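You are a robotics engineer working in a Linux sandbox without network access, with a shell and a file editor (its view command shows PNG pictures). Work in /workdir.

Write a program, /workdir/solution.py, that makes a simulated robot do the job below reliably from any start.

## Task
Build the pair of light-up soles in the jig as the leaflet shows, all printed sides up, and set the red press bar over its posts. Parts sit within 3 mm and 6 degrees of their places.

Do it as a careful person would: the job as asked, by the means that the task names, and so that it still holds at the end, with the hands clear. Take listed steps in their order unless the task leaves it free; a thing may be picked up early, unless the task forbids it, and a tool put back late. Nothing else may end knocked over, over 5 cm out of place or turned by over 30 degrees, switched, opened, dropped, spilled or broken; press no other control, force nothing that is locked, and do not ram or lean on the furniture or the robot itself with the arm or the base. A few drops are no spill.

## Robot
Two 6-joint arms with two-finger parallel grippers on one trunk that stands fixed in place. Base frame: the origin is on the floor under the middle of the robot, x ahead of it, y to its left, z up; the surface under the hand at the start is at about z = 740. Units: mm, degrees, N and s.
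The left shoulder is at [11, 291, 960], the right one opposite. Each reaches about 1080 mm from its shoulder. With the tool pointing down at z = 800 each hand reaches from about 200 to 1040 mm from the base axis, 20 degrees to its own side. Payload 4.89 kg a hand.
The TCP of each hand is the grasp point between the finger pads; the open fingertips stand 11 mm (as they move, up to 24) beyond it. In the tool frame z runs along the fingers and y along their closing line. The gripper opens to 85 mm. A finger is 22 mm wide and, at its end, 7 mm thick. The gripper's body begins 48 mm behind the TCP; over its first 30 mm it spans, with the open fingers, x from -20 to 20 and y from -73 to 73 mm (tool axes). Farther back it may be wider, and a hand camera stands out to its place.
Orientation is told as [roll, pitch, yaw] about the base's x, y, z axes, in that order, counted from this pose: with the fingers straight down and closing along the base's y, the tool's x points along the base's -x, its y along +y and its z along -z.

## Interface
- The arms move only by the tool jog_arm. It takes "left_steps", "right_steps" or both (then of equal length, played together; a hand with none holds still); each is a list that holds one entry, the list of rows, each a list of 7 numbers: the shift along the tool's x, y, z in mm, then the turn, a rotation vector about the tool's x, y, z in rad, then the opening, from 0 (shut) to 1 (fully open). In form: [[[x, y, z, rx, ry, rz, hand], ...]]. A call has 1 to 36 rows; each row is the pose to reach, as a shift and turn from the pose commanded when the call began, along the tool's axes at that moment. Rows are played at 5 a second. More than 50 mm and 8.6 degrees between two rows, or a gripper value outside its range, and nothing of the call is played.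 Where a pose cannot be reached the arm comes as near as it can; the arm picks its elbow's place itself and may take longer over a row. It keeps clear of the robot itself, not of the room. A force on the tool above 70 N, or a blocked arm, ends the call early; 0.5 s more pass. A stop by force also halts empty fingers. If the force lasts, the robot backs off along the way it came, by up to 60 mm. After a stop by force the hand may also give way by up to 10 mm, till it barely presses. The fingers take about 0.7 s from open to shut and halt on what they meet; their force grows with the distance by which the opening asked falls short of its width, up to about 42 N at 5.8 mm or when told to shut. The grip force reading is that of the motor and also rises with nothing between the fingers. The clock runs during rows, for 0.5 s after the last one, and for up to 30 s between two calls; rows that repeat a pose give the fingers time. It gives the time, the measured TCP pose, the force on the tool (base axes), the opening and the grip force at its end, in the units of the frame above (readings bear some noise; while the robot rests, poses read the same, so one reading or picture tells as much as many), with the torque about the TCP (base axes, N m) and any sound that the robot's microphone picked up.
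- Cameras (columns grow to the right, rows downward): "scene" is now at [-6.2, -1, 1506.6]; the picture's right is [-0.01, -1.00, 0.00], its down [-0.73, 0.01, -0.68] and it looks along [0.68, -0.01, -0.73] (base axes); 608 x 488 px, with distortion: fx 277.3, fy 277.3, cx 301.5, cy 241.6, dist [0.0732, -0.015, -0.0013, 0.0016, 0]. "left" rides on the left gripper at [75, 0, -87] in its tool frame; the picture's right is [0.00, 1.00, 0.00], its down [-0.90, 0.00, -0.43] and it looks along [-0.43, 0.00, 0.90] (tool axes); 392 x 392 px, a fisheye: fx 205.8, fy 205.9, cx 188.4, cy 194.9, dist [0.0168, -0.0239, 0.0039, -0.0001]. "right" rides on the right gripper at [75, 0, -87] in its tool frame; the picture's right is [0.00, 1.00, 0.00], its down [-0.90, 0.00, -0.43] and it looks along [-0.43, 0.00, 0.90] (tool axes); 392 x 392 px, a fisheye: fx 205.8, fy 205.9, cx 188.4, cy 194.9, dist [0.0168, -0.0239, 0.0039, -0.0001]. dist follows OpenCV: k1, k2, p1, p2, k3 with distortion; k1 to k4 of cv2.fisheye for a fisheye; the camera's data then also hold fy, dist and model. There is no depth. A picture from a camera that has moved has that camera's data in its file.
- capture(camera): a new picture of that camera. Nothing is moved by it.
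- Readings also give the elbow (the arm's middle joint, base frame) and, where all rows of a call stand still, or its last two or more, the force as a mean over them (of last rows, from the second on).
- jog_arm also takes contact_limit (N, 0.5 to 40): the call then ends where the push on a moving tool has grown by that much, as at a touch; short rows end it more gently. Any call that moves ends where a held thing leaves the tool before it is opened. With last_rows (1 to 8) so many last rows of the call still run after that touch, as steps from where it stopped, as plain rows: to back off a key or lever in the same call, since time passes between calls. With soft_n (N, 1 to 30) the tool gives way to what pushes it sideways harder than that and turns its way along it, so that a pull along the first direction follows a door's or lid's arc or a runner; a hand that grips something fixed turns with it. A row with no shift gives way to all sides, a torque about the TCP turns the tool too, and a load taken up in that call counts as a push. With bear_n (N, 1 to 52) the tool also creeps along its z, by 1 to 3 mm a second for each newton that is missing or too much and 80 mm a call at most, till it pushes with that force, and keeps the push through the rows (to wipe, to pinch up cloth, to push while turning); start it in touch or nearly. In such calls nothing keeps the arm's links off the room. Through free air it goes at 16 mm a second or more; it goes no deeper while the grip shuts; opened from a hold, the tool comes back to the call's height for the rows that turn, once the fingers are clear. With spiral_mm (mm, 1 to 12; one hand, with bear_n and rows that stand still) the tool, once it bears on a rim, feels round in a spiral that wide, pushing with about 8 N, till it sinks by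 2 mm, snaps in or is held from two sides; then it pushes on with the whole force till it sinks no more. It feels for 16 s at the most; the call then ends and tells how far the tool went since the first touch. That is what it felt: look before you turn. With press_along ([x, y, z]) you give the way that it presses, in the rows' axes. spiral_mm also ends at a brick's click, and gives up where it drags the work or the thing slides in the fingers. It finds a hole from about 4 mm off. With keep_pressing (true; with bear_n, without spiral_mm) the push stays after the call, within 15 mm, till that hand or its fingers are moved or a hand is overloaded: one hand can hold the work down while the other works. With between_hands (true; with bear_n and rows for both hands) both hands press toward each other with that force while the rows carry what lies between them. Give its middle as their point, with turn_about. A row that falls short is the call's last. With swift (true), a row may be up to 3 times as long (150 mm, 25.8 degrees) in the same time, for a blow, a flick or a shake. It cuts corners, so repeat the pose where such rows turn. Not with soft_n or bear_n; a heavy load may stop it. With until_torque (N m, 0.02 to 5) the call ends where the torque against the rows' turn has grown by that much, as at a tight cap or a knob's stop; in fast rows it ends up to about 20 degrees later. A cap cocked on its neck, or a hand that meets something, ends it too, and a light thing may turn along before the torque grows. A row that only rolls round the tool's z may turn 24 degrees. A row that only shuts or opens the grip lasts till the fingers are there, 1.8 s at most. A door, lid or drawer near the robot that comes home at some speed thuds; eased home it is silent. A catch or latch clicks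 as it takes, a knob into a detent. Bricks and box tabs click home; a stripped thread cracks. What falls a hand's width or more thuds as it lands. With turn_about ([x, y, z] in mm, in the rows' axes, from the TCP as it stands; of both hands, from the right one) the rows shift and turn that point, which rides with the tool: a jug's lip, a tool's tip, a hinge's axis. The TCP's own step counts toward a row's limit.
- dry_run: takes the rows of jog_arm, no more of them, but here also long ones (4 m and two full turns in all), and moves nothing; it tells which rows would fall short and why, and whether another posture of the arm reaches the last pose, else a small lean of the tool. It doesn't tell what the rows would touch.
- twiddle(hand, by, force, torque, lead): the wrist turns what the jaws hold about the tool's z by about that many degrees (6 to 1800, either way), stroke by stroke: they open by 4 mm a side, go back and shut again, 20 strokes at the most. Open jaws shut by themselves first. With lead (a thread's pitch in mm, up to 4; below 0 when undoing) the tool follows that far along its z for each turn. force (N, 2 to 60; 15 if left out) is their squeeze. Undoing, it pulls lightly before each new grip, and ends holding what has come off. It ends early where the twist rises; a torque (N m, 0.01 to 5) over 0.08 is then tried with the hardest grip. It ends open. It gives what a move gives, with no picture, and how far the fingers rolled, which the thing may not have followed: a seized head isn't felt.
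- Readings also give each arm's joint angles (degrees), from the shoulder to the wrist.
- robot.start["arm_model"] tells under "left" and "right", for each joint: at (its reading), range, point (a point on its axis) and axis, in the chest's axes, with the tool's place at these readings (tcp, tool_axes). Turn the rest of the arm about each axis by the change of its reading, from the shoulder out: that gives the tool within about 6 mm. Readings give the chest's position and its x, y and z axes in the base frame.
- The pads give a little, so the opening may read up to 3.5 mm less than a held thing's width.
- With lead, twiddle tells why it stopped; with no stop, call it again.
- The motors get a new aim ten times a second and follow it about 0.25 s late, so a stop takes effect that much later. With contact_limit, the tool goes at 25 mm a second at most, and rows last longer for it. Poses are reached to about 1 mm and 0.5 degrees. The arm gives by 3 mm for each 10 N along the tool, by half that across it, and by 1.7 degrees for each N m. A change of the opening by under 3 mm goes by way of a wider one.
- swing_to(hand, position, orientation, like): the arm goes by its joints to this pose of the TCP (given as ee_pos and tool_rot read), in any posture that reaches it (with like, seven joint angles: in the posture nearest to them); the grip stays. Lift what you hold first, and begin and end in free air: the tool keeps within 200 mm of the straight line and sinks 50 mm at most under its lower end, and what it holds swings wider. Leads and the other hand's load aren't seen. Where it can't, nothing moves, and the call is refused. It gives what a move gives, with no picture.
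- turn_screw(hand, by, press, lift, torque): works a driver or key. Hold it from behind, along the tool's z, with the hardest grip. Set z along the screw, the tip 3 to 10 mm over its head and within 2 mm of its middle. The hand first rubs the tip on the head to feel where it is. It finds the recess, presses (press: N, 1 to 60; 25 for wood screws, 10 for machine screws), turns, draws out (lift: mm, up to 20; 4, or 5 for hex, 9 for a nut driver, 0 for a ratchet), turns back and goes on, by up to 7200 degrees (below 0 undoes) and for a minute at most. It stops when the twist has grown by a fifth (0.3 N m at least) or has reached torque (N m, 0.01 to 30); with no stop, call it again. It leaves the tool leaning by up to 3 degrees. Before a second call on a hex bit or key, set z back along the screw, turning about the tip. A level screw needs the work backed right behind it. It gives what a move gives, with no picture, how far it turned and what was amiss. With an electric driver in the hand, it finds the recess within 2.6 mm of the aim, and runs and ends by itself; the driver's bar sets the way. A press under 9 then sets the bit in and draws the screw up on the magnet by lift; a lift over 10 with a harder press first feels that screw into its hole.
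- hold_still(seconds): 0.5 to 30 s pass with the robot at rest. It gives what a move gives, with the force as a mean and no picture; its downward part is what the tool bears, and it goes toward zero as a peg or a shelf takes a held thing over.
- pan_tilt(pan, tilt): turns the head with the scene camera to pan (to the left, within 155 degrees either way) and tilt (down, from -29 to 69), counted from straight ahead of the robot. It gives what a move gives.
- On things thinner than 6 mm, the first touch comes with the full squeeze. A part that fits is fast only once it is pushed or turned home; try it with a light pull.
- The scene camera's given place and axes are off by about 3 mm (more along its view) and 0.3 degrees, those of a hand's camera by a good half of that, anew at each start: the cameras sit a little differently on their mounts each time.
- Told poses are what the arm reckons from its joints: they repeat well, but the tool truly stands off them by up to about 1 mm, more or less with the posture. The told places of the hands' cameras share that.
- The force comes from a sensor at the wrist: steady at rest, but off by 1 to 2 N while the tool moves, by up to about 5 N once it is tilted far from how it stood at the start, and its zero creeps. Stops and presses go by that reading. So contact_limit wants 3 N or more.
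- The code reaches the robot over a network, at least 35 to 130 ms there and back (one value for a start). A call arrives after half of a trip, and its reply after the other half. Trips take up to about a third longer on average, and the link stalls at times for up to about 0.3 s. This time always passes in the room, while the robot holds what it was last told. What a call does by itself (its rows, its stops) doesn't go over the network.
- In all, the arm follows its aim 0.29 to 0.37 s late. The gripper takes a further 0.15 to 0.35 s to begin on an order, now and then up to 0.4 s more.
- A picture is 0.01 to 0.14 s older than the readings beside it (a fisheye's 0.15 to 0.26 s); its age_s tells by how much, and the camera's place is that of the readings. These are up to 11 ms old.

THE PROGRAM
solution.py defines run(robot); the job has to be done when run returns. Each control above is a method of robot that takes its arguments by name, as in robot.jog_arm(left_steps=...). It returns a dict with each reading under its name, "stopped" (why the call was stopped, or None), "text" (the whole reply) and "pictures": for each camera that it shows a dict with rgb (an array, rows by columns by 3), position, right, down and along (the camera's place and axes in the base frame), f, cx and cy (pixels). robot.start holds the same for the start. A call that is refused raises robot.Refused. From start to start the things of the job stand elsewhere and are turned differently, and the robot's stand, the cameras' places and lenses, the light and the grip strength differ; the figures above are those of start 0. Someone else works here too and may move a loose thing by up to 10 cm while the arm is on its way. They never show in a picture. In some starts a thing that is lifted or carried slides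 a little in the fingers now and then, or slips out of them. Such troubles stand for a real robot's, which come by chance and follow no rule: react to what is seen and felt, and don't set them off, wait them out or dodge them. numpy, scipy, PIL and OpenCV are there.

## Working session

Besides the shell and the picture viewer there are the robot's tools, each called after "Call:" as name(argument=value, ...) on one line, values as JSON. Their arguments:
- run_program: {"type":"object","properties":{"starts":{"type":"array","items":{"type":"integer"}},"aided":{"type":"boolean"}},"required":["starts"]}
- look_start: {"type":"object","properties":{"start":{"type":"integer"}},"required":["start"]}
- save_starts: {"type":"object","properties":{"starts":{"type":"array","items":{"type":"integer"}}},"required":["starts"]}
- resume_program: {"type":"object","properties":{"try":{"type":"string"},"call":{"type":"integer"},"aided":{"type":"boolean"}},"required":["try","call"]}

Start 0 reads:
t: 0.0
left_ee_pos: [553.7, 88.3, 1099.6]
left_tool_rot: [0.0, 0.0, 0.0]
left_contact_force: [0.0, 0.0, 0.0]
left_wrist_torque: [0.0, 0.0, 0.0]
left_finger_gap: 85.2
left_finger_force: 0.0
left_joint angles: [20.9, 12.1, 0.0, 82.9, 94.9, 90.0, 20.9]
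left_elbow: [141.0, 381.9, 1376.0]
right_ee_pos: [666.1, -410.4, 1075.5]
right_tool_rot: [0.0, 0.0, 0.0]
right_contact_force: [0.0, 0.0, 0.0]
right_wrist_torque: [0.0, 0.0, 0.0]
right_finger_gap: 85.2
right_finger_force: 0.1
right_joint angles: [-11.8, 14.1, 0.0, 84.0, 98.0, 90.0, -11.9]
right_elbow: [161.9, -434.1, 1371.9]
chest position: [-0.1, 0.1, 959.9]
chest axes: [[1.0, -0.0002, 0.0], [0.0002, 1.0, 0.0], [0.0, 0.0, 1.0]]
head pan, tilt: [-0.7, 46.8]
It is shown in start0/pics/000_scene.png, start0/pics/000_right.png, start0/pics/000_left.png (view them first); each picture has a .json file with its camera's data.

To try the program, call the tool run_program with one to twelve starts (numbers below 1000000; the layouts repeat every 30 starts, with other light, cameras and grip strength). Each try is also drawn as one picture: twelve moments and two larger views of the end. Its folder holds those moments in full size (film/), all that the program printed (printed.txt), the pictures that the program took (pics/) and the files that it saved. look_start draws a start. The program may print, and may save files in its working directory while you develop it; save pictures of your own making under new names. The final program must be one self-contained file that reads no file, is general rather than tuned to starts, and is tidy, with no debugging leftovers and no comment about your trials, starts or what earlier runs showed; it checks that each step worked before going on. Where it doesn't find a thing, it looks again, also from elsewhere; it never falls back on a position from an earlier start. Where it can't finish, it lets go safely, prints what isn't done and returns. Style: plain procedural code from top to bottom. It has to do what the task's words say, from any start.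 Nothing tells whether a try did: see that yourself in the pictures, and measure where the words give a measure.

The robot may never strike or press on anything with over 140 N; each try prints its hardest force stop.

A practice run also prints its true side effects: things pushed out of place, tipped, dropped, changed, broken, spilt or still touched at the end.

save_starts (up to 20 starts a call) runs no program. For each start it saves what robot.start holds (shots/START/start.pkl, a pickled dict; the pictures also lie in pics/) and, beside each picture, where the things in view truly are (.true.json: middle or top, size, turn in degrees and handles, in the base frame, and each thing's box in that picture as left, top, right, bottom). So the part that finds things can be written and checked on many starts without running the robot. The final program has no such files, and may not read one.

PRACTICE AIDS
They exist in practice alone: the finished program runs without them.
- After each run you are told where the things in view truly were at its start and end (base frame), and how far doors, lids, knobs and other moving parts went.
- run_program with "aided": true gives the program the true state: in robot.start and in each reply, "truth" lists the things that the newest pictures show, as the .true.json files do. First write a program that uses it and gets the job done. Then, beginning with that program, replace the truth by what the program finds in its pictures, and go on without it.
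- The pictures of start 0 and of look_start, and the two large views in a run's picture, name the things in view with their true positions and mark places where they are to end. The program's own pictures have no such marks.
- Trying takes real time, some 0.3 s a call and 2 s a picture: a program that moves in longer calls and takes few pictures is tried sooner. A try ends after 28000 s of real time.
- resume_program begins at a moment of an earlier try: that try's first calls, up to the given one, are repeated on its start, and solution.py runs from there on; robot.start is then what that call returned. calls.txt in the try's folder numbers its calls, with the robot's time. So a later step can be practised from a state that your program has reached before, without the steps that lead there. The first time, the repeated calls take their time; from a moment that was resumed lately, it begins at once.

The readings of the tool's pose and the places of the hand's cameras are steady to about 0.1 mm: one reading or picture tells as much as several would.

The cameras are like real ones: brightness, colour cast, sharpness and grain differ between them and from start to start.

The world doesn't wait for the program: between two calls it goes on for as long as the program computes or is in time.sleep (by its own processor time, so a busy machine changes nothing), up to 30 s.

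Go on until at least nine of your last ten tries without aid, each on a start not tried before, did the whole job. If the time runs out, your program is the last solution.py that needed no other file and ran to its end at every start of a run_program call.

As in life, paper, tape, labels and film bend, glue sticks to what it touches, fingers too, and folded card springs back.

```bash
cd /workdir; ls -laR . | head -50; cat start0/pics/*.json; nproc; python3 -c "import cv2, numpy, scipy, sys; print(cv2.__version__, numpy.__version__, scipy.__version__, sys.version)"
```

```text
.:
total 16
drwxr-xr-x  4 agent agent 4096 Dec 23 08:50 .
drwxr-xr-x 22 root  root  4096 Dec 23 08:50 ..
drwxr-xr-x  2 agent agent 4096 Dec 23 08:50 pics
drwxr-xr-x  3 agent agent 4096 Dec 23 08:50 start0

./pics:
total 8
drwxr-xr-x 2 agent agent 4096 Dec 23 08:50 .
drwxr-xr-x 4 agent agent 4096 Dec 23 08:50 ..

./start0:
total 12
drwxr-xr-x 3 agent agent 4096 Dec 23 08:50 .
drwxr-xr-x 4 agent agent 4096 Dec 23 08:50 ..
drwxr-xr-x 2 agent agent 4096 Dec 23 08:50 pics

./start0/pics:
total 868
drwxr-xr-x 2 agent agent   4096 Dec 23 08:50 .
drwxr-xr-x 3 agent agent   4096 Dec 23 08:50 ..
-rw-r--r-- 1 agent agent    270 Jan  1  1970 000_left.json
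-rw-r--r-- 1 agent agent 260669 Jan  1  1970 000_left.png
-rw-r--r-- 1 agent agent    265 Jan  1  1970 000_right.json
-rw-r--r-- 1 agent agent 219357 Jan  1  1970 000_right.png
-rw-r--r-- 1 agent agent    273 Jan  1  1970 000_scene.json
-rw-r--r-- 1 agent agent 382923 Jan  1  1970 000_scene.png
{"position": [477.6, 88.0, 1187.9], "right": [-0.0001, 1.0, 0.0005], "down": [0.9032, -0.0002, 0.4294], "along": [0.4294, 0.0006, -0.9032], "f": 205.8, "cx": 188.4, "cy": 194.9, "fy": 205.9, "dist": [0.0168, -0.0239, 0.0039, -0.0001], "model": "fisheye", "age_s": 0.173}{"position": [592.0, -410.9, 1161.7], "right": [-0.0003, 1.0, -0.0002], "down": [0.9028, 0.0004, 0.43], "along": [0.43, 0.0, -0.9028], "f": 205.8, "cx": 188.4, "cy": 194.9, "fy": 205.9, "dist": [0.0168, -0.0239, 0.0039, -0.0001], "model": "fisheye", "age_s": 0.205}{"position": [-6.2, -1.0, 1506.6], "right": [-0.0129, -0.9999, 0.0], "down": [-0.7286, 0.0094, -0.6849], "along": [0.6848, -0.0089, -0.7287], "f": 277.3, "cx": 301.5, "cy": 241.6, "fy": 277.3, "dist": [0.0732, -0.015, -0.0013, 0.0016, 0], "model": "radial", "age_s": 0.016}2
4.12.0 2.3.5 1.16.1 3.13.15 (main, Aug  5 2026, 12:25:43) [GCC 15.3.0]
```

View /workdir/start0/pics/000_scene.png

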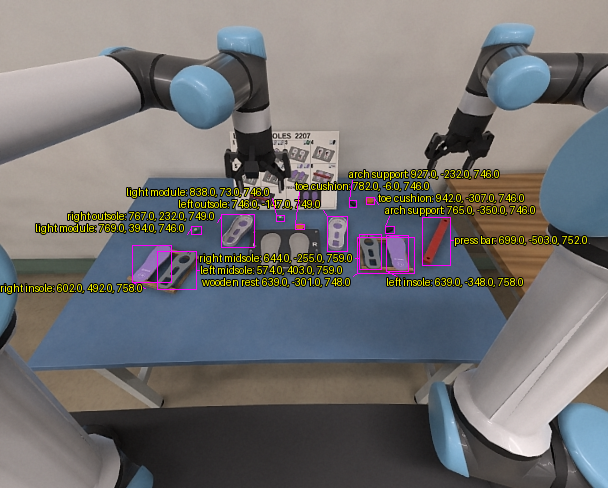

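View /workdir/start0/pics/000_right.png

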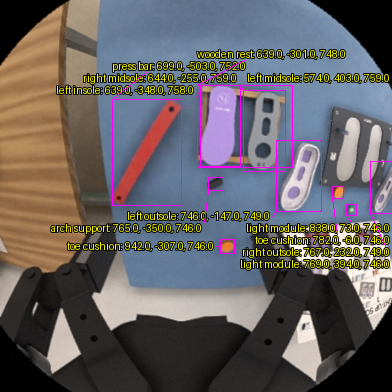

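View /workdir/start0/pics/000_left.png

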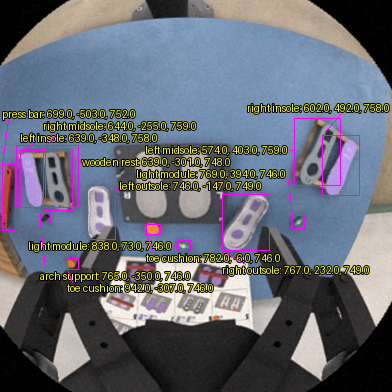

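Call:
save_starts(starts=[0,1,2,3,4,5,6,7,8,9,10,11,12,13,14,15,16,17,18,19])

```text
shots/0: start.pkl, pics/000_scene.true.json, pics/000_right.true.json, pics/000_left.true.json
shots/1: start.pkl, pics/000_scene.true.json, pics/000_right.true.json, pics/000_left.true.json
shots/2: start.pkl, pics/000_scene.true.json, pics/000_right.true.json, pics/000_left.true.json
shots/3: start.pkl, pics/000_scene.true.json, pics/000_right.true.json, pics/000_left.true.json
shots/4: start.pkl, pics/000_scene.true.json, pics/000_right.true.json, pics/000_left.true.json
shots/5: start.pkl, pics/000_scene.true.json, pics/000_right.true.json, pics/000_left.true.json
shots/6: start.pkl, pics/000_scene.true.json, pics/000_right.true.json, pics/000_left.true.json
shots/7: start.pkl, pics/000_scene.true.json, pics/000_right.true.json, pics/000_left.true.json
shots/8: start.pkl, pics/000_scene.true.json, pics/000_right.true.json, pics/000_left.true.json
shots/9: start.pkl, pics/000_scene.true.json, pics/000_right.true.json, pics/000_left.true.json
shots/10: start.pkl, pics/000_scene.true.json, pics/000_right.true.json, pics/000_left.true.json
shots/11: start.pkl, pics/000_scene.true.json, pics/000_right.true.json, pics/000_left.true.json
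shots/12: start.pkl, pics/000_scene.true.json, pics/000_right.true.json, pics/000_left.true.json
shots/13: start.pkl, pics/000_scene.true.json, pics/000_right.true.json, pics/000_left.true.json
shots/14: start.pkl, pics/000_scene.true.json, pics/000_right.true.json, pics/000_left.true.json
shots/15: start.pkl, pics/000_scene.true.json, pics/000_right.true.json, pics/000_left.true.json
shots/16: start.pkl, pics/000_scene.true.json, pics/000_right.true.json, pics/000_left.true.json
shots/17: start.pkl, pics/000_scene.true.json, pics/000_right.true.json, pics/000_left.true.json
shots/18: start.pkl, pics/000_scene.true.json, pics/000_right.true.json, pics/000_left.true.json
shots/19: start.pkl, pics/000_scene.true.json, pics/000_right.true.json, pics/000_left.true.json
```

```bash
cd /workdir; ls -R shots/0; cat shots/0/pics/000_scene.true.json; echo; python3 -c "
import pickle
d=pickle.load(open('shots/0/start.pkl','rb'))
for k,v in d.items():
    if k=='pictures':
        for c,p in v.items():
            print(c,{a:(b if a!='rgb' else b.shape) for a,b in p.items()})
    else: print(k,':',v)
"
```

```text
shots/0:
pics
start.pkl

shots/0/pics:
000_left.json
000_left.png
000_left.true.json
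000_right.json
000_right.png
000_right.true.json
000_scene.json
000_scene.png
000_scene.true.json
{"time_s": 0.0, "things": [{"name": "left outsole", "centre": [746.0, -147.0, 749.0], "size": [73.0, 168.0, 19.0], "yaw": -100.0, "tilt": 0, "foot_top_z": [740.0, 759.0], "box": [327, 216, 347, 251]}, {"name": "light module", "centre": [838.0, 73.0, 746.0], "size": [22.0, 28.0, 12.0], "yaw": 161.0, "tilt": 0, "foot_top_z": [740.0, 752.0], "box": [276, 215, 284, 221]}, {"name": "arch support", "centre": [765.0, -350.0, 746.0], "size": [16.0, 36.0, 12.0], "yaw": -150.0, "tilt": 0, "foot_top_z": [740.0, 752.0], "box": [385, 226, 394, 233]}, {"name": "toe cushion", "centre": [782.0, -6.0, 746.0], "size": [34.0, 34.0, 12.0], "yaw": -85.0, "tilt": 0, "foot_top_z": [740.0, 752.0], "box": [295, 224, 304, 229]}, {"name": "left midsole", "centre": [574.0, 403.0, 759.0], "size": [65.0, 160.0, 7.0], "yaw": -109.0, "tilt": 0, "foot_top_z": [756.0, 763.0], "box": [157, 251, 196, 289]}, {"name": "left insole", "centre": [639.0, -348.0, 758.0], "size": [65.0, 160.0, 4.0], "yaw": -95.0, "tilt": 0, "foot_top_z": [756.0, 761.0], "box": [386, 235, 408, 271]}, {"name": "right outsole", "centre": [767.0, 232.0, 749.0], "size": [73.0, 168.0, 19.0], "yaw": -112.0, "tilt": 0, "foot_top_z": [740.0, 759.0], "box": [221, 214, 254, 247]}, {"name": "light module", "centre": [769.0, 394.0, 746.0], "size": [22.0, 28.0, 12.0], "yaw": -139.0, "tilt": 0, "foot_top_z": [740.0, 752.0], "box": [191, 226, 201, 234]}, {"name": "arch support", "centre": [927.0, -232.0, 746.0], "size": [16.0, 36.0, 12.0], "yaw": 124.0, "tilt": 0, "foot_top_z": [740.0, 752.0], "box": [349, 200, 356, 207]}, {"name": "toe cushion", "centre": [942.0, -307.0, 746.0], "size": [34.0, 34.0, 12.0], "yaw": -72.0, "tilt": 0, "foot_top_z": [740.0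, 752.0], "box": [366, 197, 374, 204]}, {"name": "right midsole", "centre": [644.0, -255.0, 759.0], "size": [65.0, 160.0, 7.0], "yaw": -92.0, "tilt": 0, "foot_top_z": [756.0, 763.0], "box": [359, 234, 381, 269]}, {"name": "right insole", "centre": [602.0, 492.0, 758.0], "size": [65.0, 160.0, 4.0], "yaw": -106.0, "tilt": 0, "foot_top_z": [756.0, 761.0], "box": [132, 245, 171, 282]}, {"name": "press bar", "centre": [699.0, -503.0, 752.0], "size": [252.0, 28.0, 24.0], "yaw": -34.0, "tilt": 0, "foot_top_z": [740.0, 764.0], "box": [422, 217, 450, 265]}, {"name": "wooden rest", "centre": [639.0, -301.0, 748.0], "size": [170.0, 150.0, 16.0], "yaw": -93.0, "tilt": 0, "foot_top_z": [740.0, 756.0], "box": [357, 237, 414, 273]}]}
stopped : None
text : t: 0.0
left_ee_pos: [553.7, 88.3, 1099.6]
left_tool_rot: [0.0, 0.0, 0.0]
left_contact_force: [0.0, 0.0, 0.0]
left_wrist_torque: [0.0, 0.0, 0.0]
left_finger_gap: 85.2
left_finger_force: 0.0
left_joint angles: [20.9, 12.1, 0.0, 82.9, 94.9, 90.0, 20.9]
left_elbow: [141.0, 381.9, 1376.0]
right_ee_pos: [666.1, -410.4, 1075.5]
right_tool_rot: [0.0, 0.0, 0.0]
right_contact_force: [0.0, 0.0, 0.0]
right_wrist_torque: [0.0, 0.0, 0.0]
right_finger_gap: 85.2
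right_finger_force: 0.1
right_joint angles: [-11.8, 14.1, 0.0, 84.0, 98.0, 90.0, -11.9]
right_elbow: [161.9, -434.1, 1371.9]
chest position: [-0.1, 0.1, 959.9]
chest axes: [[1.0, -0.0002, 0.0], [0.0002, 1.0, 0.0], [0.0, 0.0, 1.0]]
head pan, tilt: [-0.7, 46.8]
t : 0.0
left_ee_pos : [553.7, 88.3, 1099.6]
left_tool_rot : [0.0, 0.0, 0.0]
left_contact_force : [0.0, 0.0, 0.0]
left_wrist_torque : [0.0, 0.0, 0.0]
left_finger_gap : 85.2
left_finger_force : 0.0
left_joint angles : [20.9, 12.1, 0.0, 82.9, 94.9, 90.0, 20.9]
left_elbow : [141.0, 381.9, 1376.0]
right_ee_pos : [666.1, -410.4, 1075.5]
right_tool_rot : [0.0, 0.0, 0.0]
right_contact_force : [0.0, 0.0, 0.0]
right_wrist_torque : [0.0, 0.0, 0.0]
right_finger_gap : 85.2
right_finger_force : 0.1
right_joint angles : [-11.8, 14.1, 0.0, 84.0, 98.0, 90.0, -11.9]
right_elbow : [161.9, -434.1, 1371.9]
chest position : [-0.1, 0.1, 959.9]
chest axes : [[1.0, -0.0002, 0.0], [0.0002, 1.0, 0.0], [0.0, 0.0, 1.0]]
head pan, tilt : [-0.7, 46.8]
scene {'position': array([-6.2000e+00, -1.0000e+00,  1.5066e+03]), 'right': array([-0.0129, -0.9999,  0.    ]), 'down': array([-0.7286,  0.0094, -0.6849]), 'along': array([ 0.6848, -0.0089, -0.7287]), 'f': 277.3, 'cx': 301.5, 'cy': 241.6, 'fy': 277.3, 'dist': array([ 0.0732, -0.015 , -0.0013,  0.0016,  0.    ]), 'model': 'radial', 'age_s': 0.016, 'rgb': (488, 608, 3)}
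right {'position': array([ 592. , -410.9, 1161.7]), 'right': array([-3.e-04,  1.e+00, -2.e-04]), 'down': array([9.028e-01, 4.000e-04, 4.300e-01]), 'along': array([ 0.43  ,  0.    , -0.9028]), 'f': 205.8, 'cx': 188.4, 'cy': 194.9, 'fy': 205.9, 'dist': array([ 0.0168, -0.0239,  0.0039, -0.0001]), 'model': 'fisheye', 'age_s': 0.205, 'rgb': (392, 392, 3)}
left {'position': array([ 477.6,   88. , 1187.9]), 'right': array([-1.e-04,  1.e+00,  5.e-04]), 'down': array([ 9.032e-01, -2.000e-04,  4.294e-01]), 'along': array([ 4.294e-01,  6.000e-04, -9.032e-01]), 'f': 205.8, 'cx': 188.4, 'cy': 194.9, 'fy': 205.9, 'dist': array([ 0.0168, -0.0239,  0.0039, -0.0001]), 'model': 'fisheye', 'age_s': 0.173, 'rgb': (392, 392, 3)}
arm_model : {'left': {'at': [20.86, 12.11, 0.0, 82.86, 94.94, 89.98, 20.87], 'range': [[-170.0, 170.0], [-95.0, 112.0], [0.0, 0.0], [2.0, 164.0], [-66.0, 273.0], [-170.0, 170.0], [-175.0, 175.0]], 'point': [[60.0, 420.0, 0.0], [10.9, 291.0, 0.0], [10.9, 291.0, 0.0], [140.8, 381.7, 415.5], [505.8, 242.7, 381.5], [460.6, 124.0, 381.5], [553.9, 88.4, 281.5]], 'axis': [[0.0, 0.0, -1.0], [0.356, 0.9345, 0.0], [0.0, 0.0, 0.0], [0.356, 0.9345, 0.0], [-0.356, -0.9345, 0.0], [0.9345, -0.356, -0.0006], [0.0007, 0.0001, 1.0]], 'slides': [False, False, False, False, False, False, False], 'tcp': [553.8, 88.4, 139.4], 'tool_axes': [[-1.0, -0.0003, 0.0007], [-0.0003, 1.0, -0.0001], [-0.0007, -0.0001, -1.0]]}, 'right': {'at': [-11.84, 14.06, 0.0, 83.95, 98.02, 90.02, -11.85], 'range': [[-170.0, 170.0], [-95.0, 112.0], [0.0, 0.0], [2.0, 164.0], [-66.0, 273.0], [-170.0, 170.0], [-175.0, 175.0]], 'point': [[60.0, -420.0, 0.0], [88.3, -284.9, 0.0], [88.3, -284.9, 0.0], [162.5, -434.3, 412.3], [542.4, -514.0, 357.6], [568.5, -389.7, 357.6], [666.4, -410.2, 257.7]], 'axis': [[0.0, 0.0, 1.0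], [0.2052, 0.9787, 0.0], [0.0, 0.0, 0.0], [0.2052, 0.9787, 0.0], [-0.2052, -0.9787, 0.0], [-0.9787, 0.2052, -0.0002], [0.0002, -0.0003, -1.0]], 'slides': [False, False, False, False, False, False, False], 'tcp': [666.4, -410.3, 115.6], 'tool_axes': [[-1.0, -0.0002, -0.0002], [-0.0002, 1.0, -0.0003], [0.0002, -0.0003, -1.0]]}}
```

View /workdir/shots/0/pics/000_scene.png

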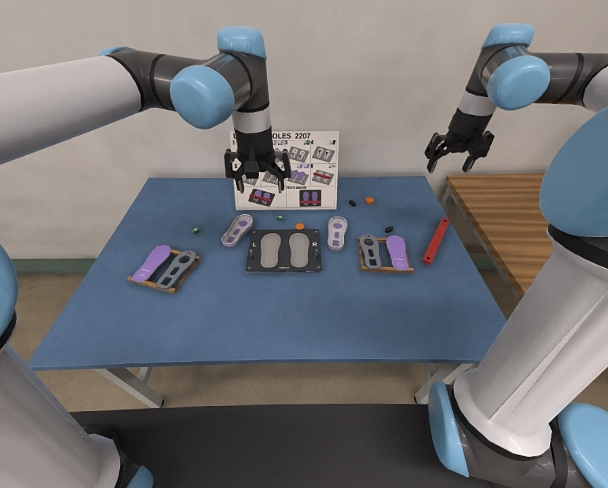

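Call:
save_starts(starts=[20,21,22,23,24,25,26,27,28,29,30,31,32,33,34,35,36,37,38,39])

```text
shots/20: start.pkl, pics/000_scene.true.json, pics/000_right.true.json, pics/000_left.true.json
shots/21: start.pkl, pics/000_scene.true.json, pics/000_right.true.json, pics/000_left.true.json
shots/22: start.pkl, pics/000_scene.true.json, pics/000_right.true.json, pics/000_left.true.json
shots/23: start.pkl, pics/000_scene.true.json, pics/000_right.true.json, pics/000_left.true.json
shots/24: start.pkl, pics/000_scene.true.json, pics/000_right.true.json, pics/000_left.true.json
shots/25: start.pkl, pics/000_scene.true.json, pics/000_right.true.json, pics/000_left.true.json
shots/26: start.pkl, pics/000_scene.true.json, pics/000_right.true.json, pics/000_left.true.json
shots/27: start.pkl, pics/000_scene.true.json, pics/000_right.true.json, pics/000_left.true.json
shots/28: start.pkl, pics/000_scene.true.json, pics/000_right.true.json, pics/000_left.true.json
shots/29: start.pkl, pics/000_scene.true.json, pics/000_right.true.json, pics/000_left.true.json
shots/30: start.pkl, pics/000_scene.true.json, pics/000_right.true.json, pics/000_left.true.json
shots/31: start.pkl, pics/000_scene.true.json, pics/000_right.true.json, pics/000_left.true.json
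shots/32: start.pkl, pics/000_scene.true.json, pics/000_right.true.json, pics/000_left.true.json
shots/33: start.pkl, pics/000_scene.true.json, pics/000_right.true.json, pics/000_left.true.json
shots/34: start.pkl, pics/000_scene.true.json, pics/000_right.true.json, pics/000_left.true.json
shots/35: start.pkl, pics/000_scene.true.json, pics/000_right.true.json, pics/000_left.true.json
shots/36: start.pkl, pics/000_scene.true.json, pics/000_right.true.json, pics/000_left.true.json
shots/37: start.pkl, pics/000_scene.true.json, pics/000_right.true.json, pics/000_left.true.json
shots/38: start.pkl, pics/000_scene.true.json, pics/000_right.true.json, pics/000_left.true.json
shots/39: start.pkl, pics/000_scene.true.json, pics/000_right.true.json, pics/000_left.true.json
```

```bash
cd /workdir; mkdir -p v; cat > mont.py <<'E'
import pickle, numpy as np, cv2, sys
ims=[]
for s in range(int(sys.argv[1]),int(sys.argv[2])):
    d=pickle.load(open(f'shots/{s}/start.pkl','rb'))
    im=d['pictures']['scene']['rgb'][100:380,60:560].copy()
    cv2.putText(im,str(s),(5,20),0,0.7,(255,255,0),2)
    ims.append(im)
while len(ims)%3: ims.append(np.zeros_like(ims[0]))
m=np.vstack([np.hstack(ims[i:i+3]) for i in range(0,len(ims),3)])
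cv2.imwrite('v/m.png',m[...,::-1])
E
python3 mont.py 0 12
```

```text
(no output)
```

View /workdir/v/m.png

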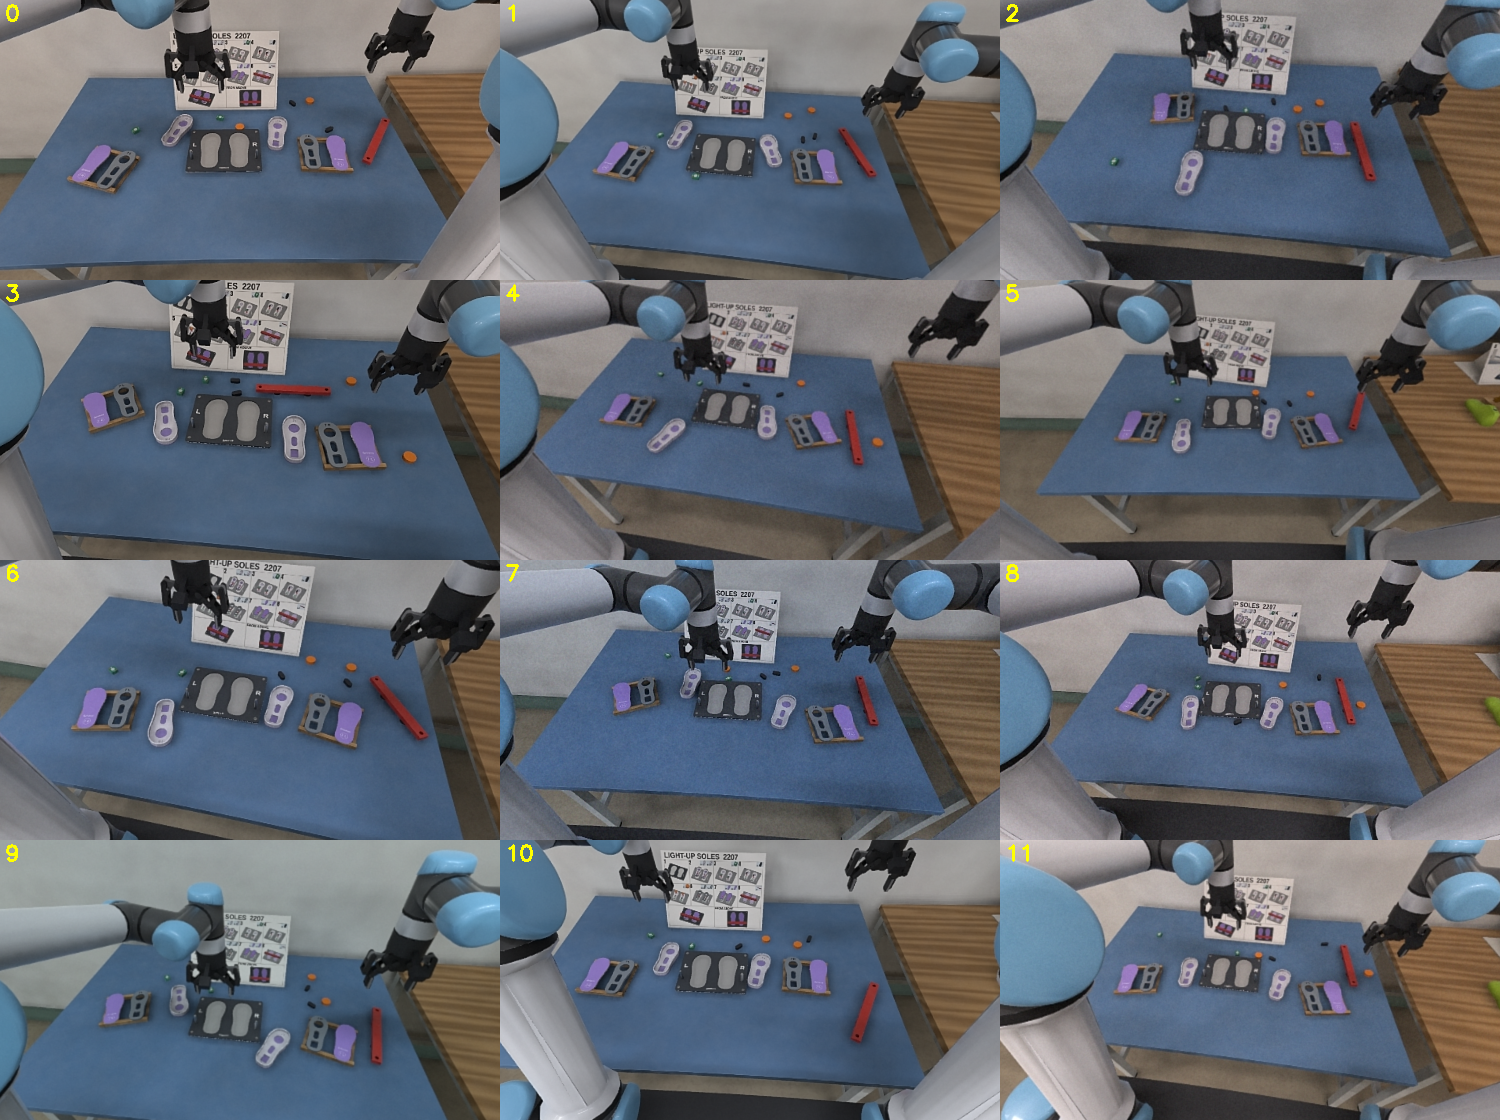

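```bash
cd /workdir; python3 mont.py 12 30; python3 - <<'E'
import json,collections
by=collections.defaultdict(list)
for s in range(40):
    seen={}
    for c in ['scene','left','right']:
        for t in json.load(open(f'shots/{s}/pics/000_{c}.true.json'))['things']:
            seen[(t['name'],tuple(t['centre']))]=t
    for t in seen.values(): by[t['name']].append((s,t))
import numpy as np
for n,l in by.items():
    c=np.array([t['centre'] for s,t in l]); y=np.array([t['yaw'] for s,t in l])
    print(n,len(l),'size',set(tuple(t['size']) for s,t in l),'x',c[:,0].min(),c[:,0].max(),'y',c[:,1].min(),c[:,1].max(),'z',c[:,2].min(),c[:,2].max(),'yaw',sorted(y.astype(int).tolist()) , 'tilt', set(t['tilt'] for s,t in l), set(k for s,t in l for k in t))
E
```

```text
left outsole 40 size {(73.0, 168.0, 19.0)} x 421.0 747.0 y -147.0 67.0 z 749.0 749.0 yaw [-118, -118, -110, -110, -109, -108, -108, -104, -104, -103, -103, -103, -102, -101, -100, -100, -98, -98, -96, -96, -96, -96, -95, -91, -90, -90, -90, -89, -89, -87, -82, -74, -74, -64, 63, 73, 93, 94, 94, 111] tilt {0} {'centre', 'yaw', 'name', 'size', 'box', 'tilt', 'foot_top_z'}
light module 80 size {(22.0, 28.0, 12.0)} x 438.0 925.0 y 10.0 691.0 z 746.0 746.0 yaw [-174, -161, -157, -157, -154, -140, -139, -139, -134, -129, -115, -115, -104, -100, -100, -100, -97, -96, -94, -94, -94, -93, -88, -88, -86, -81, -75, -61, -61, -58, -35, -33, -32, -18, -18, -16, -11, -11, 3, 4, 22, 23, 28, 28, 35, 39, 39, 39, 40, 42, 42, 66, 66, 80, 80, 82, 86, 86, 91, 99, 99, 99, 107, 112, 116, 118, 132, 134, 136, 139, 139, 148, 148, 150, 161, 161, 161, 161, 177, 177] tilt {0} {'centre', 'yaw', 'name', 'size', 'box', 'tilt', 'foot_top_z'}
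arch support 80 size {(16.0, 36.0, 12.0)} x 495.0 1005.0 y -450.0 267.0 z 746.0 746.0 yaw [-177, -172, -150, -150, -150, -150, -147, -147, -140, -140, -136, -131, -130, -129, -123, -122, -101, -86, -77, -67, -67, -63, -62, -62, -59, -54, -53, -53, -49, -49, -49, -46, -41, -41, -34, -26, -13, -13, -9, -9, -5, -1, -1, 10, 21, 21, 22, 37, 61, 61, 62, 64, 66, 75, 75, 86, 86, 86, 91, 91, 107, 107, 108, 108, 110, 111, 120, 123, 124, 124, 124, 124, 130, 130, 139, 146, 149, 155, 156, 176] tilt {0} {'centre', 'yaw', 'name', 'size', 'box', 'tilt', 'foot_top_z'}
toe cushion 80 size {(34.0, 34.0, 12.0)} x 520.0 1000.0 y -456.0 219.0 z 746.0 746.0 yaw [-176, -176, -163, -150, -147, -146, -136, -136, -126, -123, -123, -112, -85, -85, -84, -83, -83, -72, -72, -65, -61, -61, -56, -54, -54, -52, -37, -37, -37, -37, -35, -25, -17, -17, -16, -14, -14, -1, 3, 3, 3, 4, 4, 11, 11, 21, 24, 24, 35, 47, 47, 47, 57, 60, 60, 62, 63, 64, 76, 76, 80, 84, 85, 85, 91, 100, 111, 111, 125, 125, 129, 136, 142, 142, 142, 144, 163, 163, 165, 171] tilt {0} {'centre', 'yaw', 'name', 'size', 'box', 'tilt', 'foot_top_z'}
left midsole 40 size {(65.0, 160.0, 7.0)} x 487.0 791.0 y 274.0 579.0 z 759.0 759.0 yaw [-123, -120, -116, -111, -109, -109, -109, -106, -106, -99, -99, -98, -96, -96, -95, -94, -94, -93, -93, -91, -91, -90, -89, -88, -87, -81, -81, -81, -80, -80, -77, -75, -75, -68, -68, -66, -66, -62, -60, -60] tilt {0} {'centre', 'yaw', 'name', 'size', 'box', 'tilt', 'foot_top_z'}
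left insole 40 size {(65.0, 160.0, 4.0)} x 532.0 755.0 y -354.0 -141.0 z 758.0 758.0 yaw [-128, -110, -108, -108, -107, -102, -102, -101, -96, -96, -96, -95, -95, -95, -92, -92, -91, -91, -90, -90, -88, -88, -87, -87, -87, -87, -85, -85, -85, -85, -84, -84, -82, -81, -81, -79, -78, -72, -72, -61] tilt {0} {'centre', 'yaw', 'name', 'size', 'box', 'tilt', 'foot_top_z'}
right outsole 40 size {(73.0, 168.0, 19.0)} x 417.0 856.0 y 68.0 593.0 z 749.0 749.0 yaw [-173, -165, -118, -114, -114, -112, -112, -102, -99, -99, -99, -98, -97, -93, -93, -93, -93, -93, -85, -85, -84, -82, -82, -79, -78, -73, -73, -33, 1, 95, 95, 100, 103, 103, 105, 106, 106, 108, 108, 115] tilt {0} {'centre', 'yaw', 'name', 'size', 'box', 'tilt', 'foot_top_z'}
right midsole 40 size {(65.0, 160.0, 7.0)} x 515.0 755.0 y -262.0 -48.0 z 759.0 759.0 yaw [-125, -107, -105, -105, -104, -99, -99, -98, -93, -93, -93, -92, -92, -92, -89, -89, -88, -88, -87, -87, -85, -85, -84, -84, -84, -84, -82, -82, -82, -82, -81, -81, -79, -78, -78, -76, -75, -69, -69, -58] tilt {0} {'centre', 'yaw', 'name', 'size', 'box', 'tilt', 'foot_top_z'}
right insole 40 size {(65.0, 160.0, 4.0)} x 468.0 790.0 y 367.0 667.0 z 758.0 758.0 yaw [-120, -117, -113, -108, -106, -106, -106, -103, -103, -96, -96, -95, -93, -93, -92, -91, -91, -90, -90, -88, -88, -87, -86, -85, -84, -78, -78, -78, -77, -77, -74, -72, -72, -65, -65, -63, -63, -59, -57, -57] tilt {0} {'centre', 'yaw', 'name', 'size', 'box', 'tilt', 'foot_top_z'}
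press bar 40 size {(252.0, 28.0, 24.0)} x 464.0 916.0 y -513.0 -97.0 z 752.0 752.0 yaw [-178, -178, -168, -164, -164, -156, -34, -34, -28, -27, -26, -26, -23, -14, -14, -3, -3, -2, 0, 0, 1, 1, 1, 1, 2, 3, 16, 28, 28, 28, 91, 91, 93, 151, 157, 157, 170, 170, 178, 178] tilt {0} {'centre', 'yaw', 'name', 'size', 'box', 'tilt', 'foot_top_z'}
wooden rest 59 size {(170.0, 150.0, 16.0)} x 486.0 752.0 y -308.0 624.0 z 748.0 748.0 yaw [-126, -119, -109, -108, -108, -107, -106, -106, -105, -101, -101, -99, -98, -97, -94, -94, -94, -94, -93, -93, -93, -92, -92, -91, -91, -91, -90, -90, -89, -88, -88, -88, -87, -86, -86, -86, -86, -85, -85, -84, -84, -83, -83, -83, -83, -81, -79, -79, -79, -77, -76, -75, -70, -70, -66, -64, -61, -59, -58] tilt {0} {'centre', 'yaw', 'name', 'size', 'box', 'tilt', 'foot_top_z'}
leaflet 14 size {(420.0, 193.0, 265.0)} x 925.0 989.0 y 29.0 250.0 z 873.0 873.0 yaw [-95, -92, -92, -92, -90, -90, -90, -90, -90, -90, -90, -89, -88, -83] tilt {0} {'centre', 'yaw', 'name', 'size', 'box', 'tilt', 'foot_top_z'}
```

View /workdir/v/m.png

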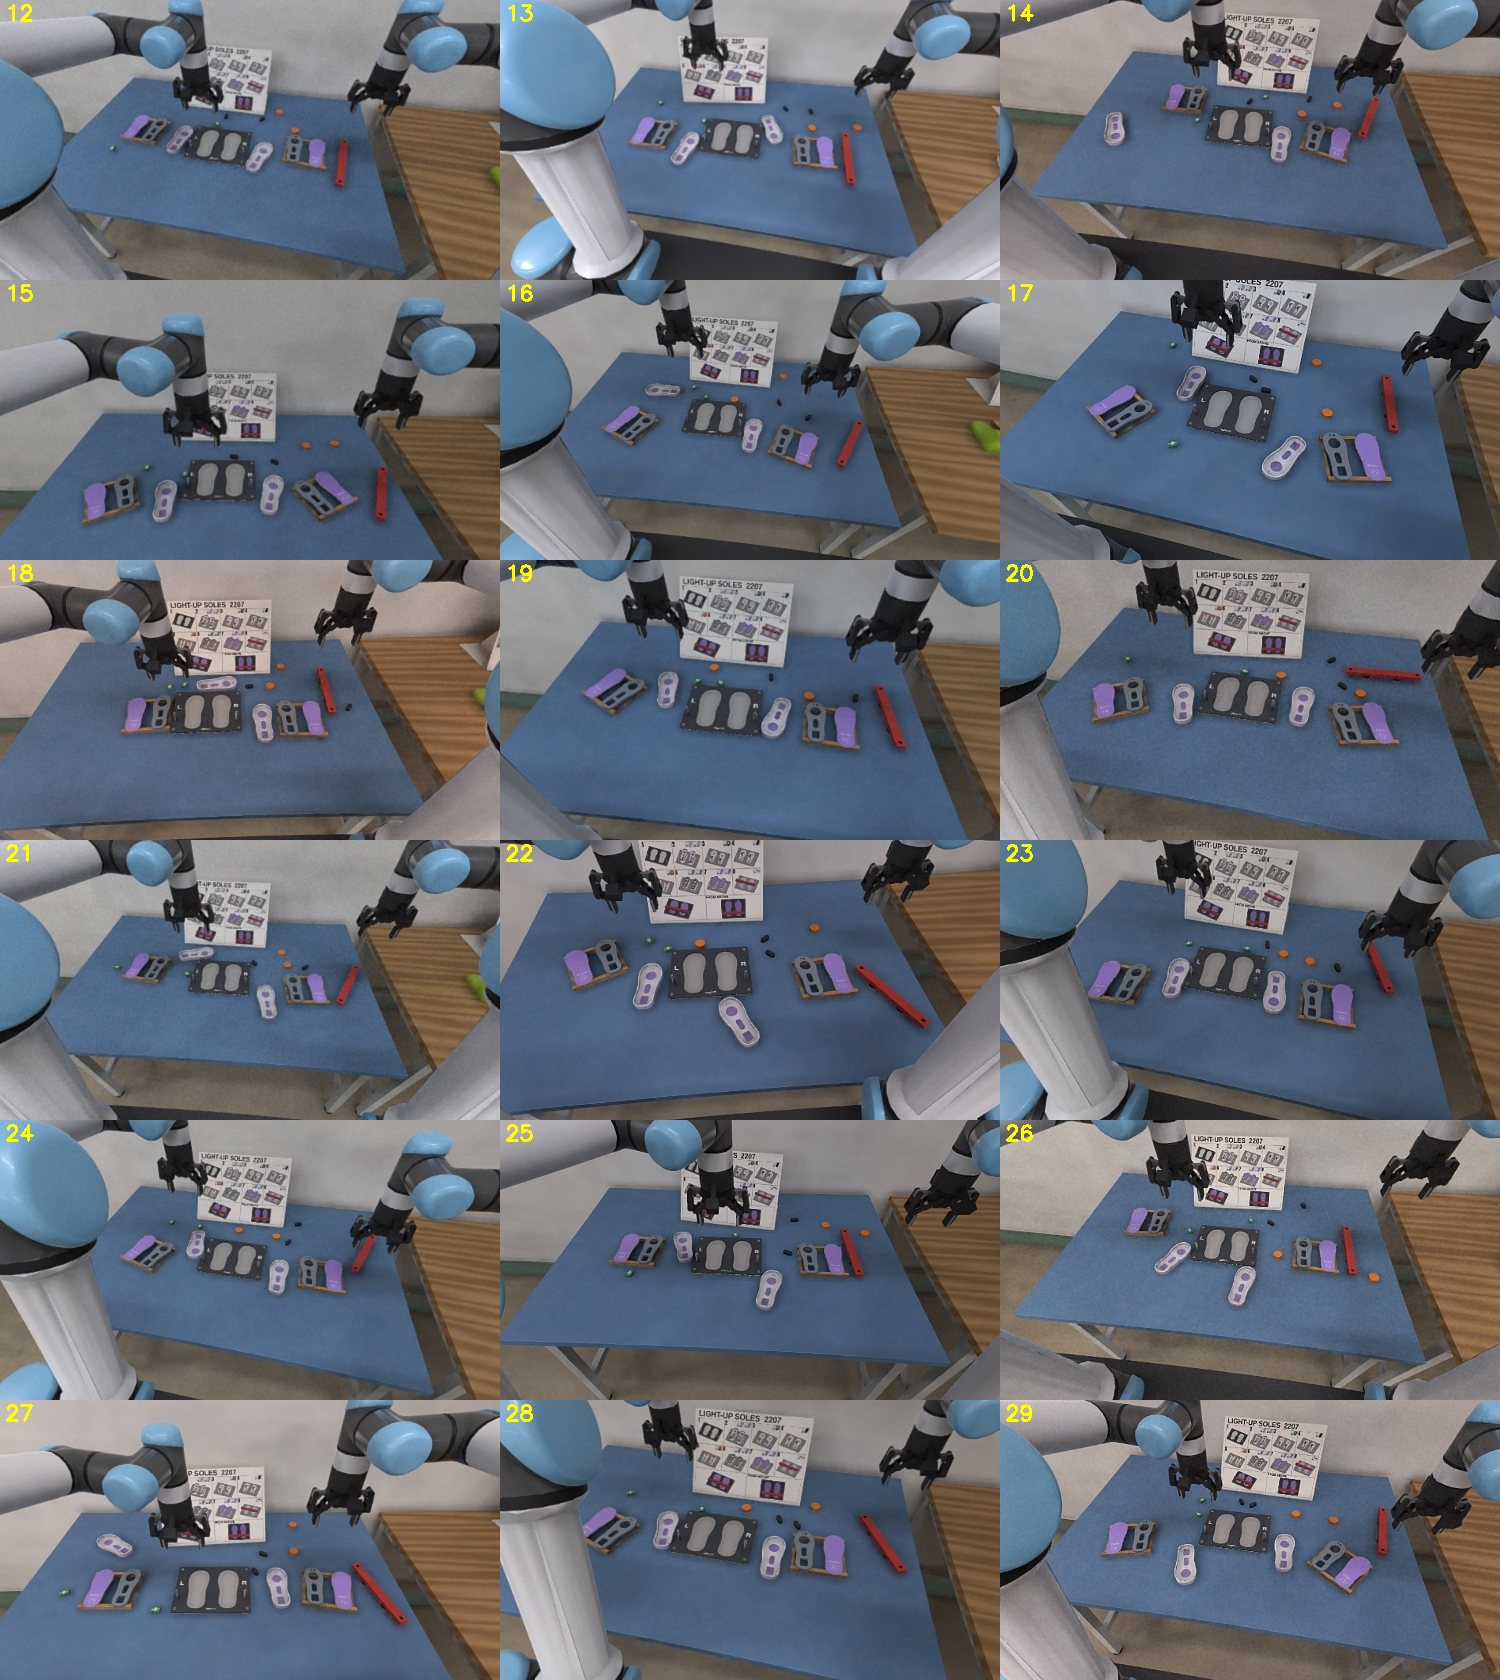

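```bash
cd /workdir; cat > lib0.py <<'E'
import numpy as np, cv2, pickle
from scipy.spatial.transform import Rotation as Rot
R0=np.diag([-1.,1.,-1.])
S={}
def rot(r,p,y): return Rot.from_euler('xyz',[r,p,y],degrees=True).as_matrix()@R0
def upd(r):
    S['r']=r; return r
def pose(h):
    r=S['r']; return np.array(r[h+'_ee_pos'],float), rot(*r[h+'_tool_rot'])
def move(robot,h,p,rpy,grip=None,step=45,**kw):
    if grip is None: grip=S.get(h+'g',1.0)
    S[h+'g']=grip
    R=rot(*rpy); p=np.array(p,float)
    while True:
        p0,Ra=pose(h)
        d=Ra.T@(p-p0); w=Rot.from_matrix(Ra.T@R).as_rotvec()
        n=max(1,int(np.ceil(max(np.linalg.norm(d)/step,np.degrees(np.linalg.norm(w))/8))))
        rows=[[*(d*k/n),*(w*k/n),grip] for k in range(1,min(n,35)+1)]
        rows.append(rows[-1])
        r=upd(robot.jog_arm(**{h+'_steps':[[[float(x) for x in q] for q in rows]]},**kw))
        if n<=35 or r['stopped']: return r
def cap(robot,c,name):
    r=robot.capture(camera=c)
    pic=r['pictures'][c]
    pickle.dump({'pic':pic,'r':{k:v for k,v in S['r'].items() if k!='pictures'},'truth':r.get('truth')},open(name+'.pkl','wb'))
    return pic
E
cat lib0.py > solution.py; cat >> solution.py <<'E'
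def run(robot):
    upd(robot.start)
    print(robot.start.get('truth'))
    r=move(robot,'left',[600,200,1050],[0,-30,0]); print(r['text'], r.keys(), r['pictures'].keys())
    r=robot.capture(camera='scene'); print(r['text'],r.keys())
    for i,(y,z) in enumerate([(190,1060),(60,1060),(-60,1060),(-60,960),(60,960),(190,960)]):
        r=move(robot,'left',[850 if z>1000 else 820,y,z-20],[0,-30,0]); print(r['left_ee_pos'],r['left_tool_rot'],r['stopped'])
        cap(robot,'left',f'leaf{i}')
    r=move(robot,'left',[700,60,950],[0,25,0]); cap(robot,'left','jig0')
    r=move(robot,'left',[690,60,850],[0,25,0]); cap(robot,'left','jig1')
    r=move(robot,'left',[640,60,830],[0,0,0]); cap(robot,'left','jig2')
    r=move(robot,'left',[790,232,830],[0,25,0]); cap(robot,'left','out0')
    r=move(robot,'left',[790,394,790],[0,25,0]); cap(robot,'left','light0')
    r=move(robot,'left',[620,450,840],[0,25,0]); cap(robot,'left','rest0')
    r=move(robot,'right',[740,-503,860],[0,25,0]); cap(robot,'right','bar0')
    r=move(robot,'right',[790,-350,790],[0,25,0]); cap(robot,'right','arch0')
    r=move(robot,'right',[670,-300,840],[0,25,0]); cap(robot,'right','rest1')
    r=move(robot,'right',[770,-147,830],[0,25,0]); cap(robot,'right','out1')
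    r=move(robot,'right',[810,-6,800],[0,25,0]); cap(robot,'right','toe0')
    print(r['text'])
E
```

```text
(no output)
```

Call:
run_program(starts=[0], aided=true)

```text
start 0: the program ran to its end; ended at 33 s after 36 calls; force stops 0; side effects: none; picture: runs/003_start0/film.png
truly, at the start (base frame, mm): left outsole middle [746.0, -147.0, 749.0], turned -100.0 degrees; light module middle [838.0, 73.0, 746.0], turned 161.0 degrees; arch support middle [765.0, -350.0, 746.0], turned -150.0 degrees; toe cushion middle [782.0, -6.0, 746.0], turned -85.0 degrees; left midsole middle [574.0, 403.0, 759.0], turned -109.0 degrees; left insole middle [639.0, -348.0, 758.0], turned -95.0 degrees; right outsole middle [767.0, 232.0, 749.0], turned -112.0 degrees; light module middle [769.0, 394.0, 746.0], turned -139.0 degrees; arch support middle [927.0, -232.0, 746.0], turned 124.0 degrees; toe cushion middle [942.0, -307.0, 746.0], turned -72.0 degrees; right midsole middle [644.0, -255.0, 759.0], turned -92.0 degrees; right insole middle [602.0, 492.0, 758.0], turned -106.0 degrees; press bar middle [699.0, -503.0, 752.0], turned -34.0 degrees; wooden rest middle [639.0, -301.0, 748.0], turned -93.0 degrees
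truly, at the end (base frame, mm): left outsole middle [746.0, -147.0, 749.0], turned -100.0 degrees; light module middle [838.0, 73.0, 746.0], turned 161.0 degrees; arch support middle [765.0, -350.0, 746.0], turned -150.0 degrees; toe cushion middle [782.0, -6.0, 746.0], turned -85.0 degrees; left midsole middle [574.0, 403.0, 759.0], turned -109.0 degrees; left insole middle [639.0, -348.0, 758.0], turned -95.0 degrees; right outsole middle [767.0, 232.0, 749.0], turned -112.0 degrees; light module middle [769.0, 394.0, 746.0], turned -139.0 degrees; arch support middle [927.0, -232.0, 746.0], turned 124.0 degrees; toe cushion middle [942.0, -307.0, 746.0], turned -72.0 degrees; right midsole middle [644.0, -255.0, 759.0], turned -92.0 degrees; right insole middle [602.0, 492.0, 758.0], turned -106.0 degrees; press bar middle [699.0, -503.0, 752.0], turned -34.0 degrees; wooden rest middle [585.0, 448.0, 748.0], turned -108.0 degrees; leaflet middle [989.0, 50.0, 873.0], turned -90.0 degrees; wooden rest middle [639.0, -301.0, 748.0], turned -93.0 degrees
t: [-0.3, -29.9, -0.1]
left_contact_force: [-0.3, -2.1, -1.3]
left_wrist_torque: [0.25, -0.1, 0.11]
left_finger_gap: 85.2
left_finger_force: 0.1
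left_joint angles: [11.1, 2.0, 0.0, 114.4, 146.0, 95.2, 9.5]
left_elbow: [73.0, 409.9, 1384.8]
right_ee_pos: [666.1, -410.4, 1075.5]
right_tool_rot: [0.0, 0.0, 0.0]
right_contact_force: [-1.1, -0.1, 0.1]
right_wrist_torque: [0.01, -0.15, 0.02]
right_finger_gap: 85.2
right_finger_force: 0.0
right_joint angles: [-11.9, 14.1, 0.0, 84.0, 98.0, 90.0, -11.9]
right_elbow: [161.9, -434.1, 1371.9]
left joints allow a turn about the tool's z of: [180.0, -160.0]
chest position: [-0.1, 0.1, 959.9]
chest axes: [[1.0, 0.0001, 0.0], [-0.0001, 1.0, 0.0001], [0.0, -0.0001, 1.0]]
head pan, tilt: [-0.7, 46.8] dict_keys(['stopped', 'text', 't', 'left_ee_pos', 'left_tool_rot', 'left_contact_force', 'left_wrist_torque', 'left_finger_gap', 'left_finger_force', 'left_joint angles', 'left_elbow', 'right_ee_pos', 'right_tool_rot', 'right_contact_force', 'right_wrist_torque', 'right_finger_gap', 'right_finger_force', 'right_joint angles', 'right_elbow', "left joints allow a turn about the tool's z of", 'chest position', 'chest axes', 'head pan, tilt', 'truth', 'pictures']) dict_keys([])
taken dict_keys(['stopped', 'text', 'taken', 'truth', 'pictures'])
[850.8, 191.9, 1040.4] [0.1, -30.0, 0.2] None
[849.7, 59.1, 1039.3] [0.1, -30.1, 0.2] None
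[849.9, -59.5, 1040.1] [0.1, -30.1, -0.3] None
[819.3, -60.4, 939.6] [0.1, -30.2, -0.3] None
[819.9, 60.2, 940.7] [0.0, -29.6, 0.3] None
[820.1, 190.2, 939.3] [-0.2, -29.9, 0.2] None
t: 32.5
left_ee_pos: [620.1, 450.4, 840.1]
left_tool_rot: [0.3, 25.0, 0.1]
left_contact_force: [0.4, 1.7, 1.1]
left_wrist_torque: [-0.21, -0.03, 0.12]
left_finger_gap: 85.2
left_finger_force: 0.1
left_joint angles: [-14.2, 32.9, 0.0, 90.5, 99.2, 96.2, -12.8]
left_elbow: [286.2, 470.0, 1316.9]
right_ee_pos: [793.9, -59.4, 811.4]
right_tool_rot: [0.3, 25.0, 0.2]
right_contact_force: [-0.6, 0.9, -1.9]
right_wrist_torque: [-0.14, 0.03, 0.08]
right_finger_gap: 85.2
right_finger_force: 0.1
right_joint angles: [14.8, 81.2, 0.0, 1.9, 58.9, 83.5, 13.3]
right_elbow: [464.0, -305.8, 1025.1]
right hand out of reach, approached as far as the arm can: row 3 (row 3: joint 3 at its end (1 is at the shoulder); short by 19.0 mm and 0.0 degrees)
right joints allow a turn about the tool's z of: [160.0, -180.0]
chest position: [-0.1, 0.2, 959.9]
chest axes: [[1.0, 0.0001, 0.0], [-0.0001, 1.0, 0.0], [0.0, 0.0, 1.0]]
head pan, tilt: [-0.7, 46.8]
```

```bash
cd /workdir; ls runs/003_start0 runs/003_start0/*/; cat runs/003_start0/calls.txt | head -8; cat > show.py <<'E'
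import pickle, numpy as np, cv2, sys
# show.py dir scale cols names...
d=sys.argv[1]; sc=float(sys.argv[2]); cols=int(sys.argv[3]); ims=[]
for n in sys.argv[4:]:
    p=pickle.load(open(f'{d}/{n}.pkl','rb'))['pic']
    im=cv2.resize(p['rgb'][::-1,::-1],None,fx=sc,fy=sc,interpolation=cv2.INTER_CUBIC)
    cv2.putText(im,n,(5,20),0,0.7,(255,255,0),2); ims.append(im)
while len(ims)%cols: ims.append(np.zeros_like(ims[0]))
cv2.imwrite('v/m.png',np.vstack([np.hstack(ims[i:i+cols]) for i in range(0,len(ims),cols)])[...,::-1])
E
python3 show.py runs/003_start0 1.5 3 leaf0 leaf1 leaf2 leaf5 leaf4 leaf3
```

```text
runs/003_start0:
arch0.pkl
bar0.pkl
calls.txt
film
film.png
jig0.pkl
jig1.pkl
jig2.pkl
leaf0.pkl
leaf1.pkl
leaf2.pkl
leaf3.pkl
leaf4.pkl
leaf5.pkl
light0.pkl
out0.pkl
out1.pkl
pics
printed.txt
rest0.pkl
rest1.pkl
solution.py
toe0.pkl

runs/003_start0/film/:
00_0s.png
01_2s.png
02_2s.png
03_7s.png
04_14s.png
05_14s.png
06_19s.png
07_19s.png
08_25s.png
09_31s.png
10_31s.png
11_33s.png

runs/003_start0/pics/:
000_left.json
000_left.png
000_right.json
000_right.png
000_scene.json
000_scene.png
002_scene.json
002_scene.png
004_left.json
004_left.png
006_left.json
006_left.png
009_left.json
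009_left.png
011_left.json
011_left.png
013_left.json
013_left.png
015_left.json
015_left.png
018_left.json
018_left.png
020_left.json
020_left.png
022_left.json
022_left.png
025_left.json
025_left.png
027_left.json
027_left.png
029_left.json
029_left.png
032_right.json
032_right.png
034_right.json
034_right.png
036_right.json
036_right.png
039_right.json
039_right.png
041_right.json
041_right.png
1 1.7 s jog_arm
2 1.7 s capture
3 3.8 s jog_arm
4 3.9 s capture
5 5.4 s jog_arm
6 5.4 s capture
7 6.9 s jog_arm
8 7.0 s capture
```

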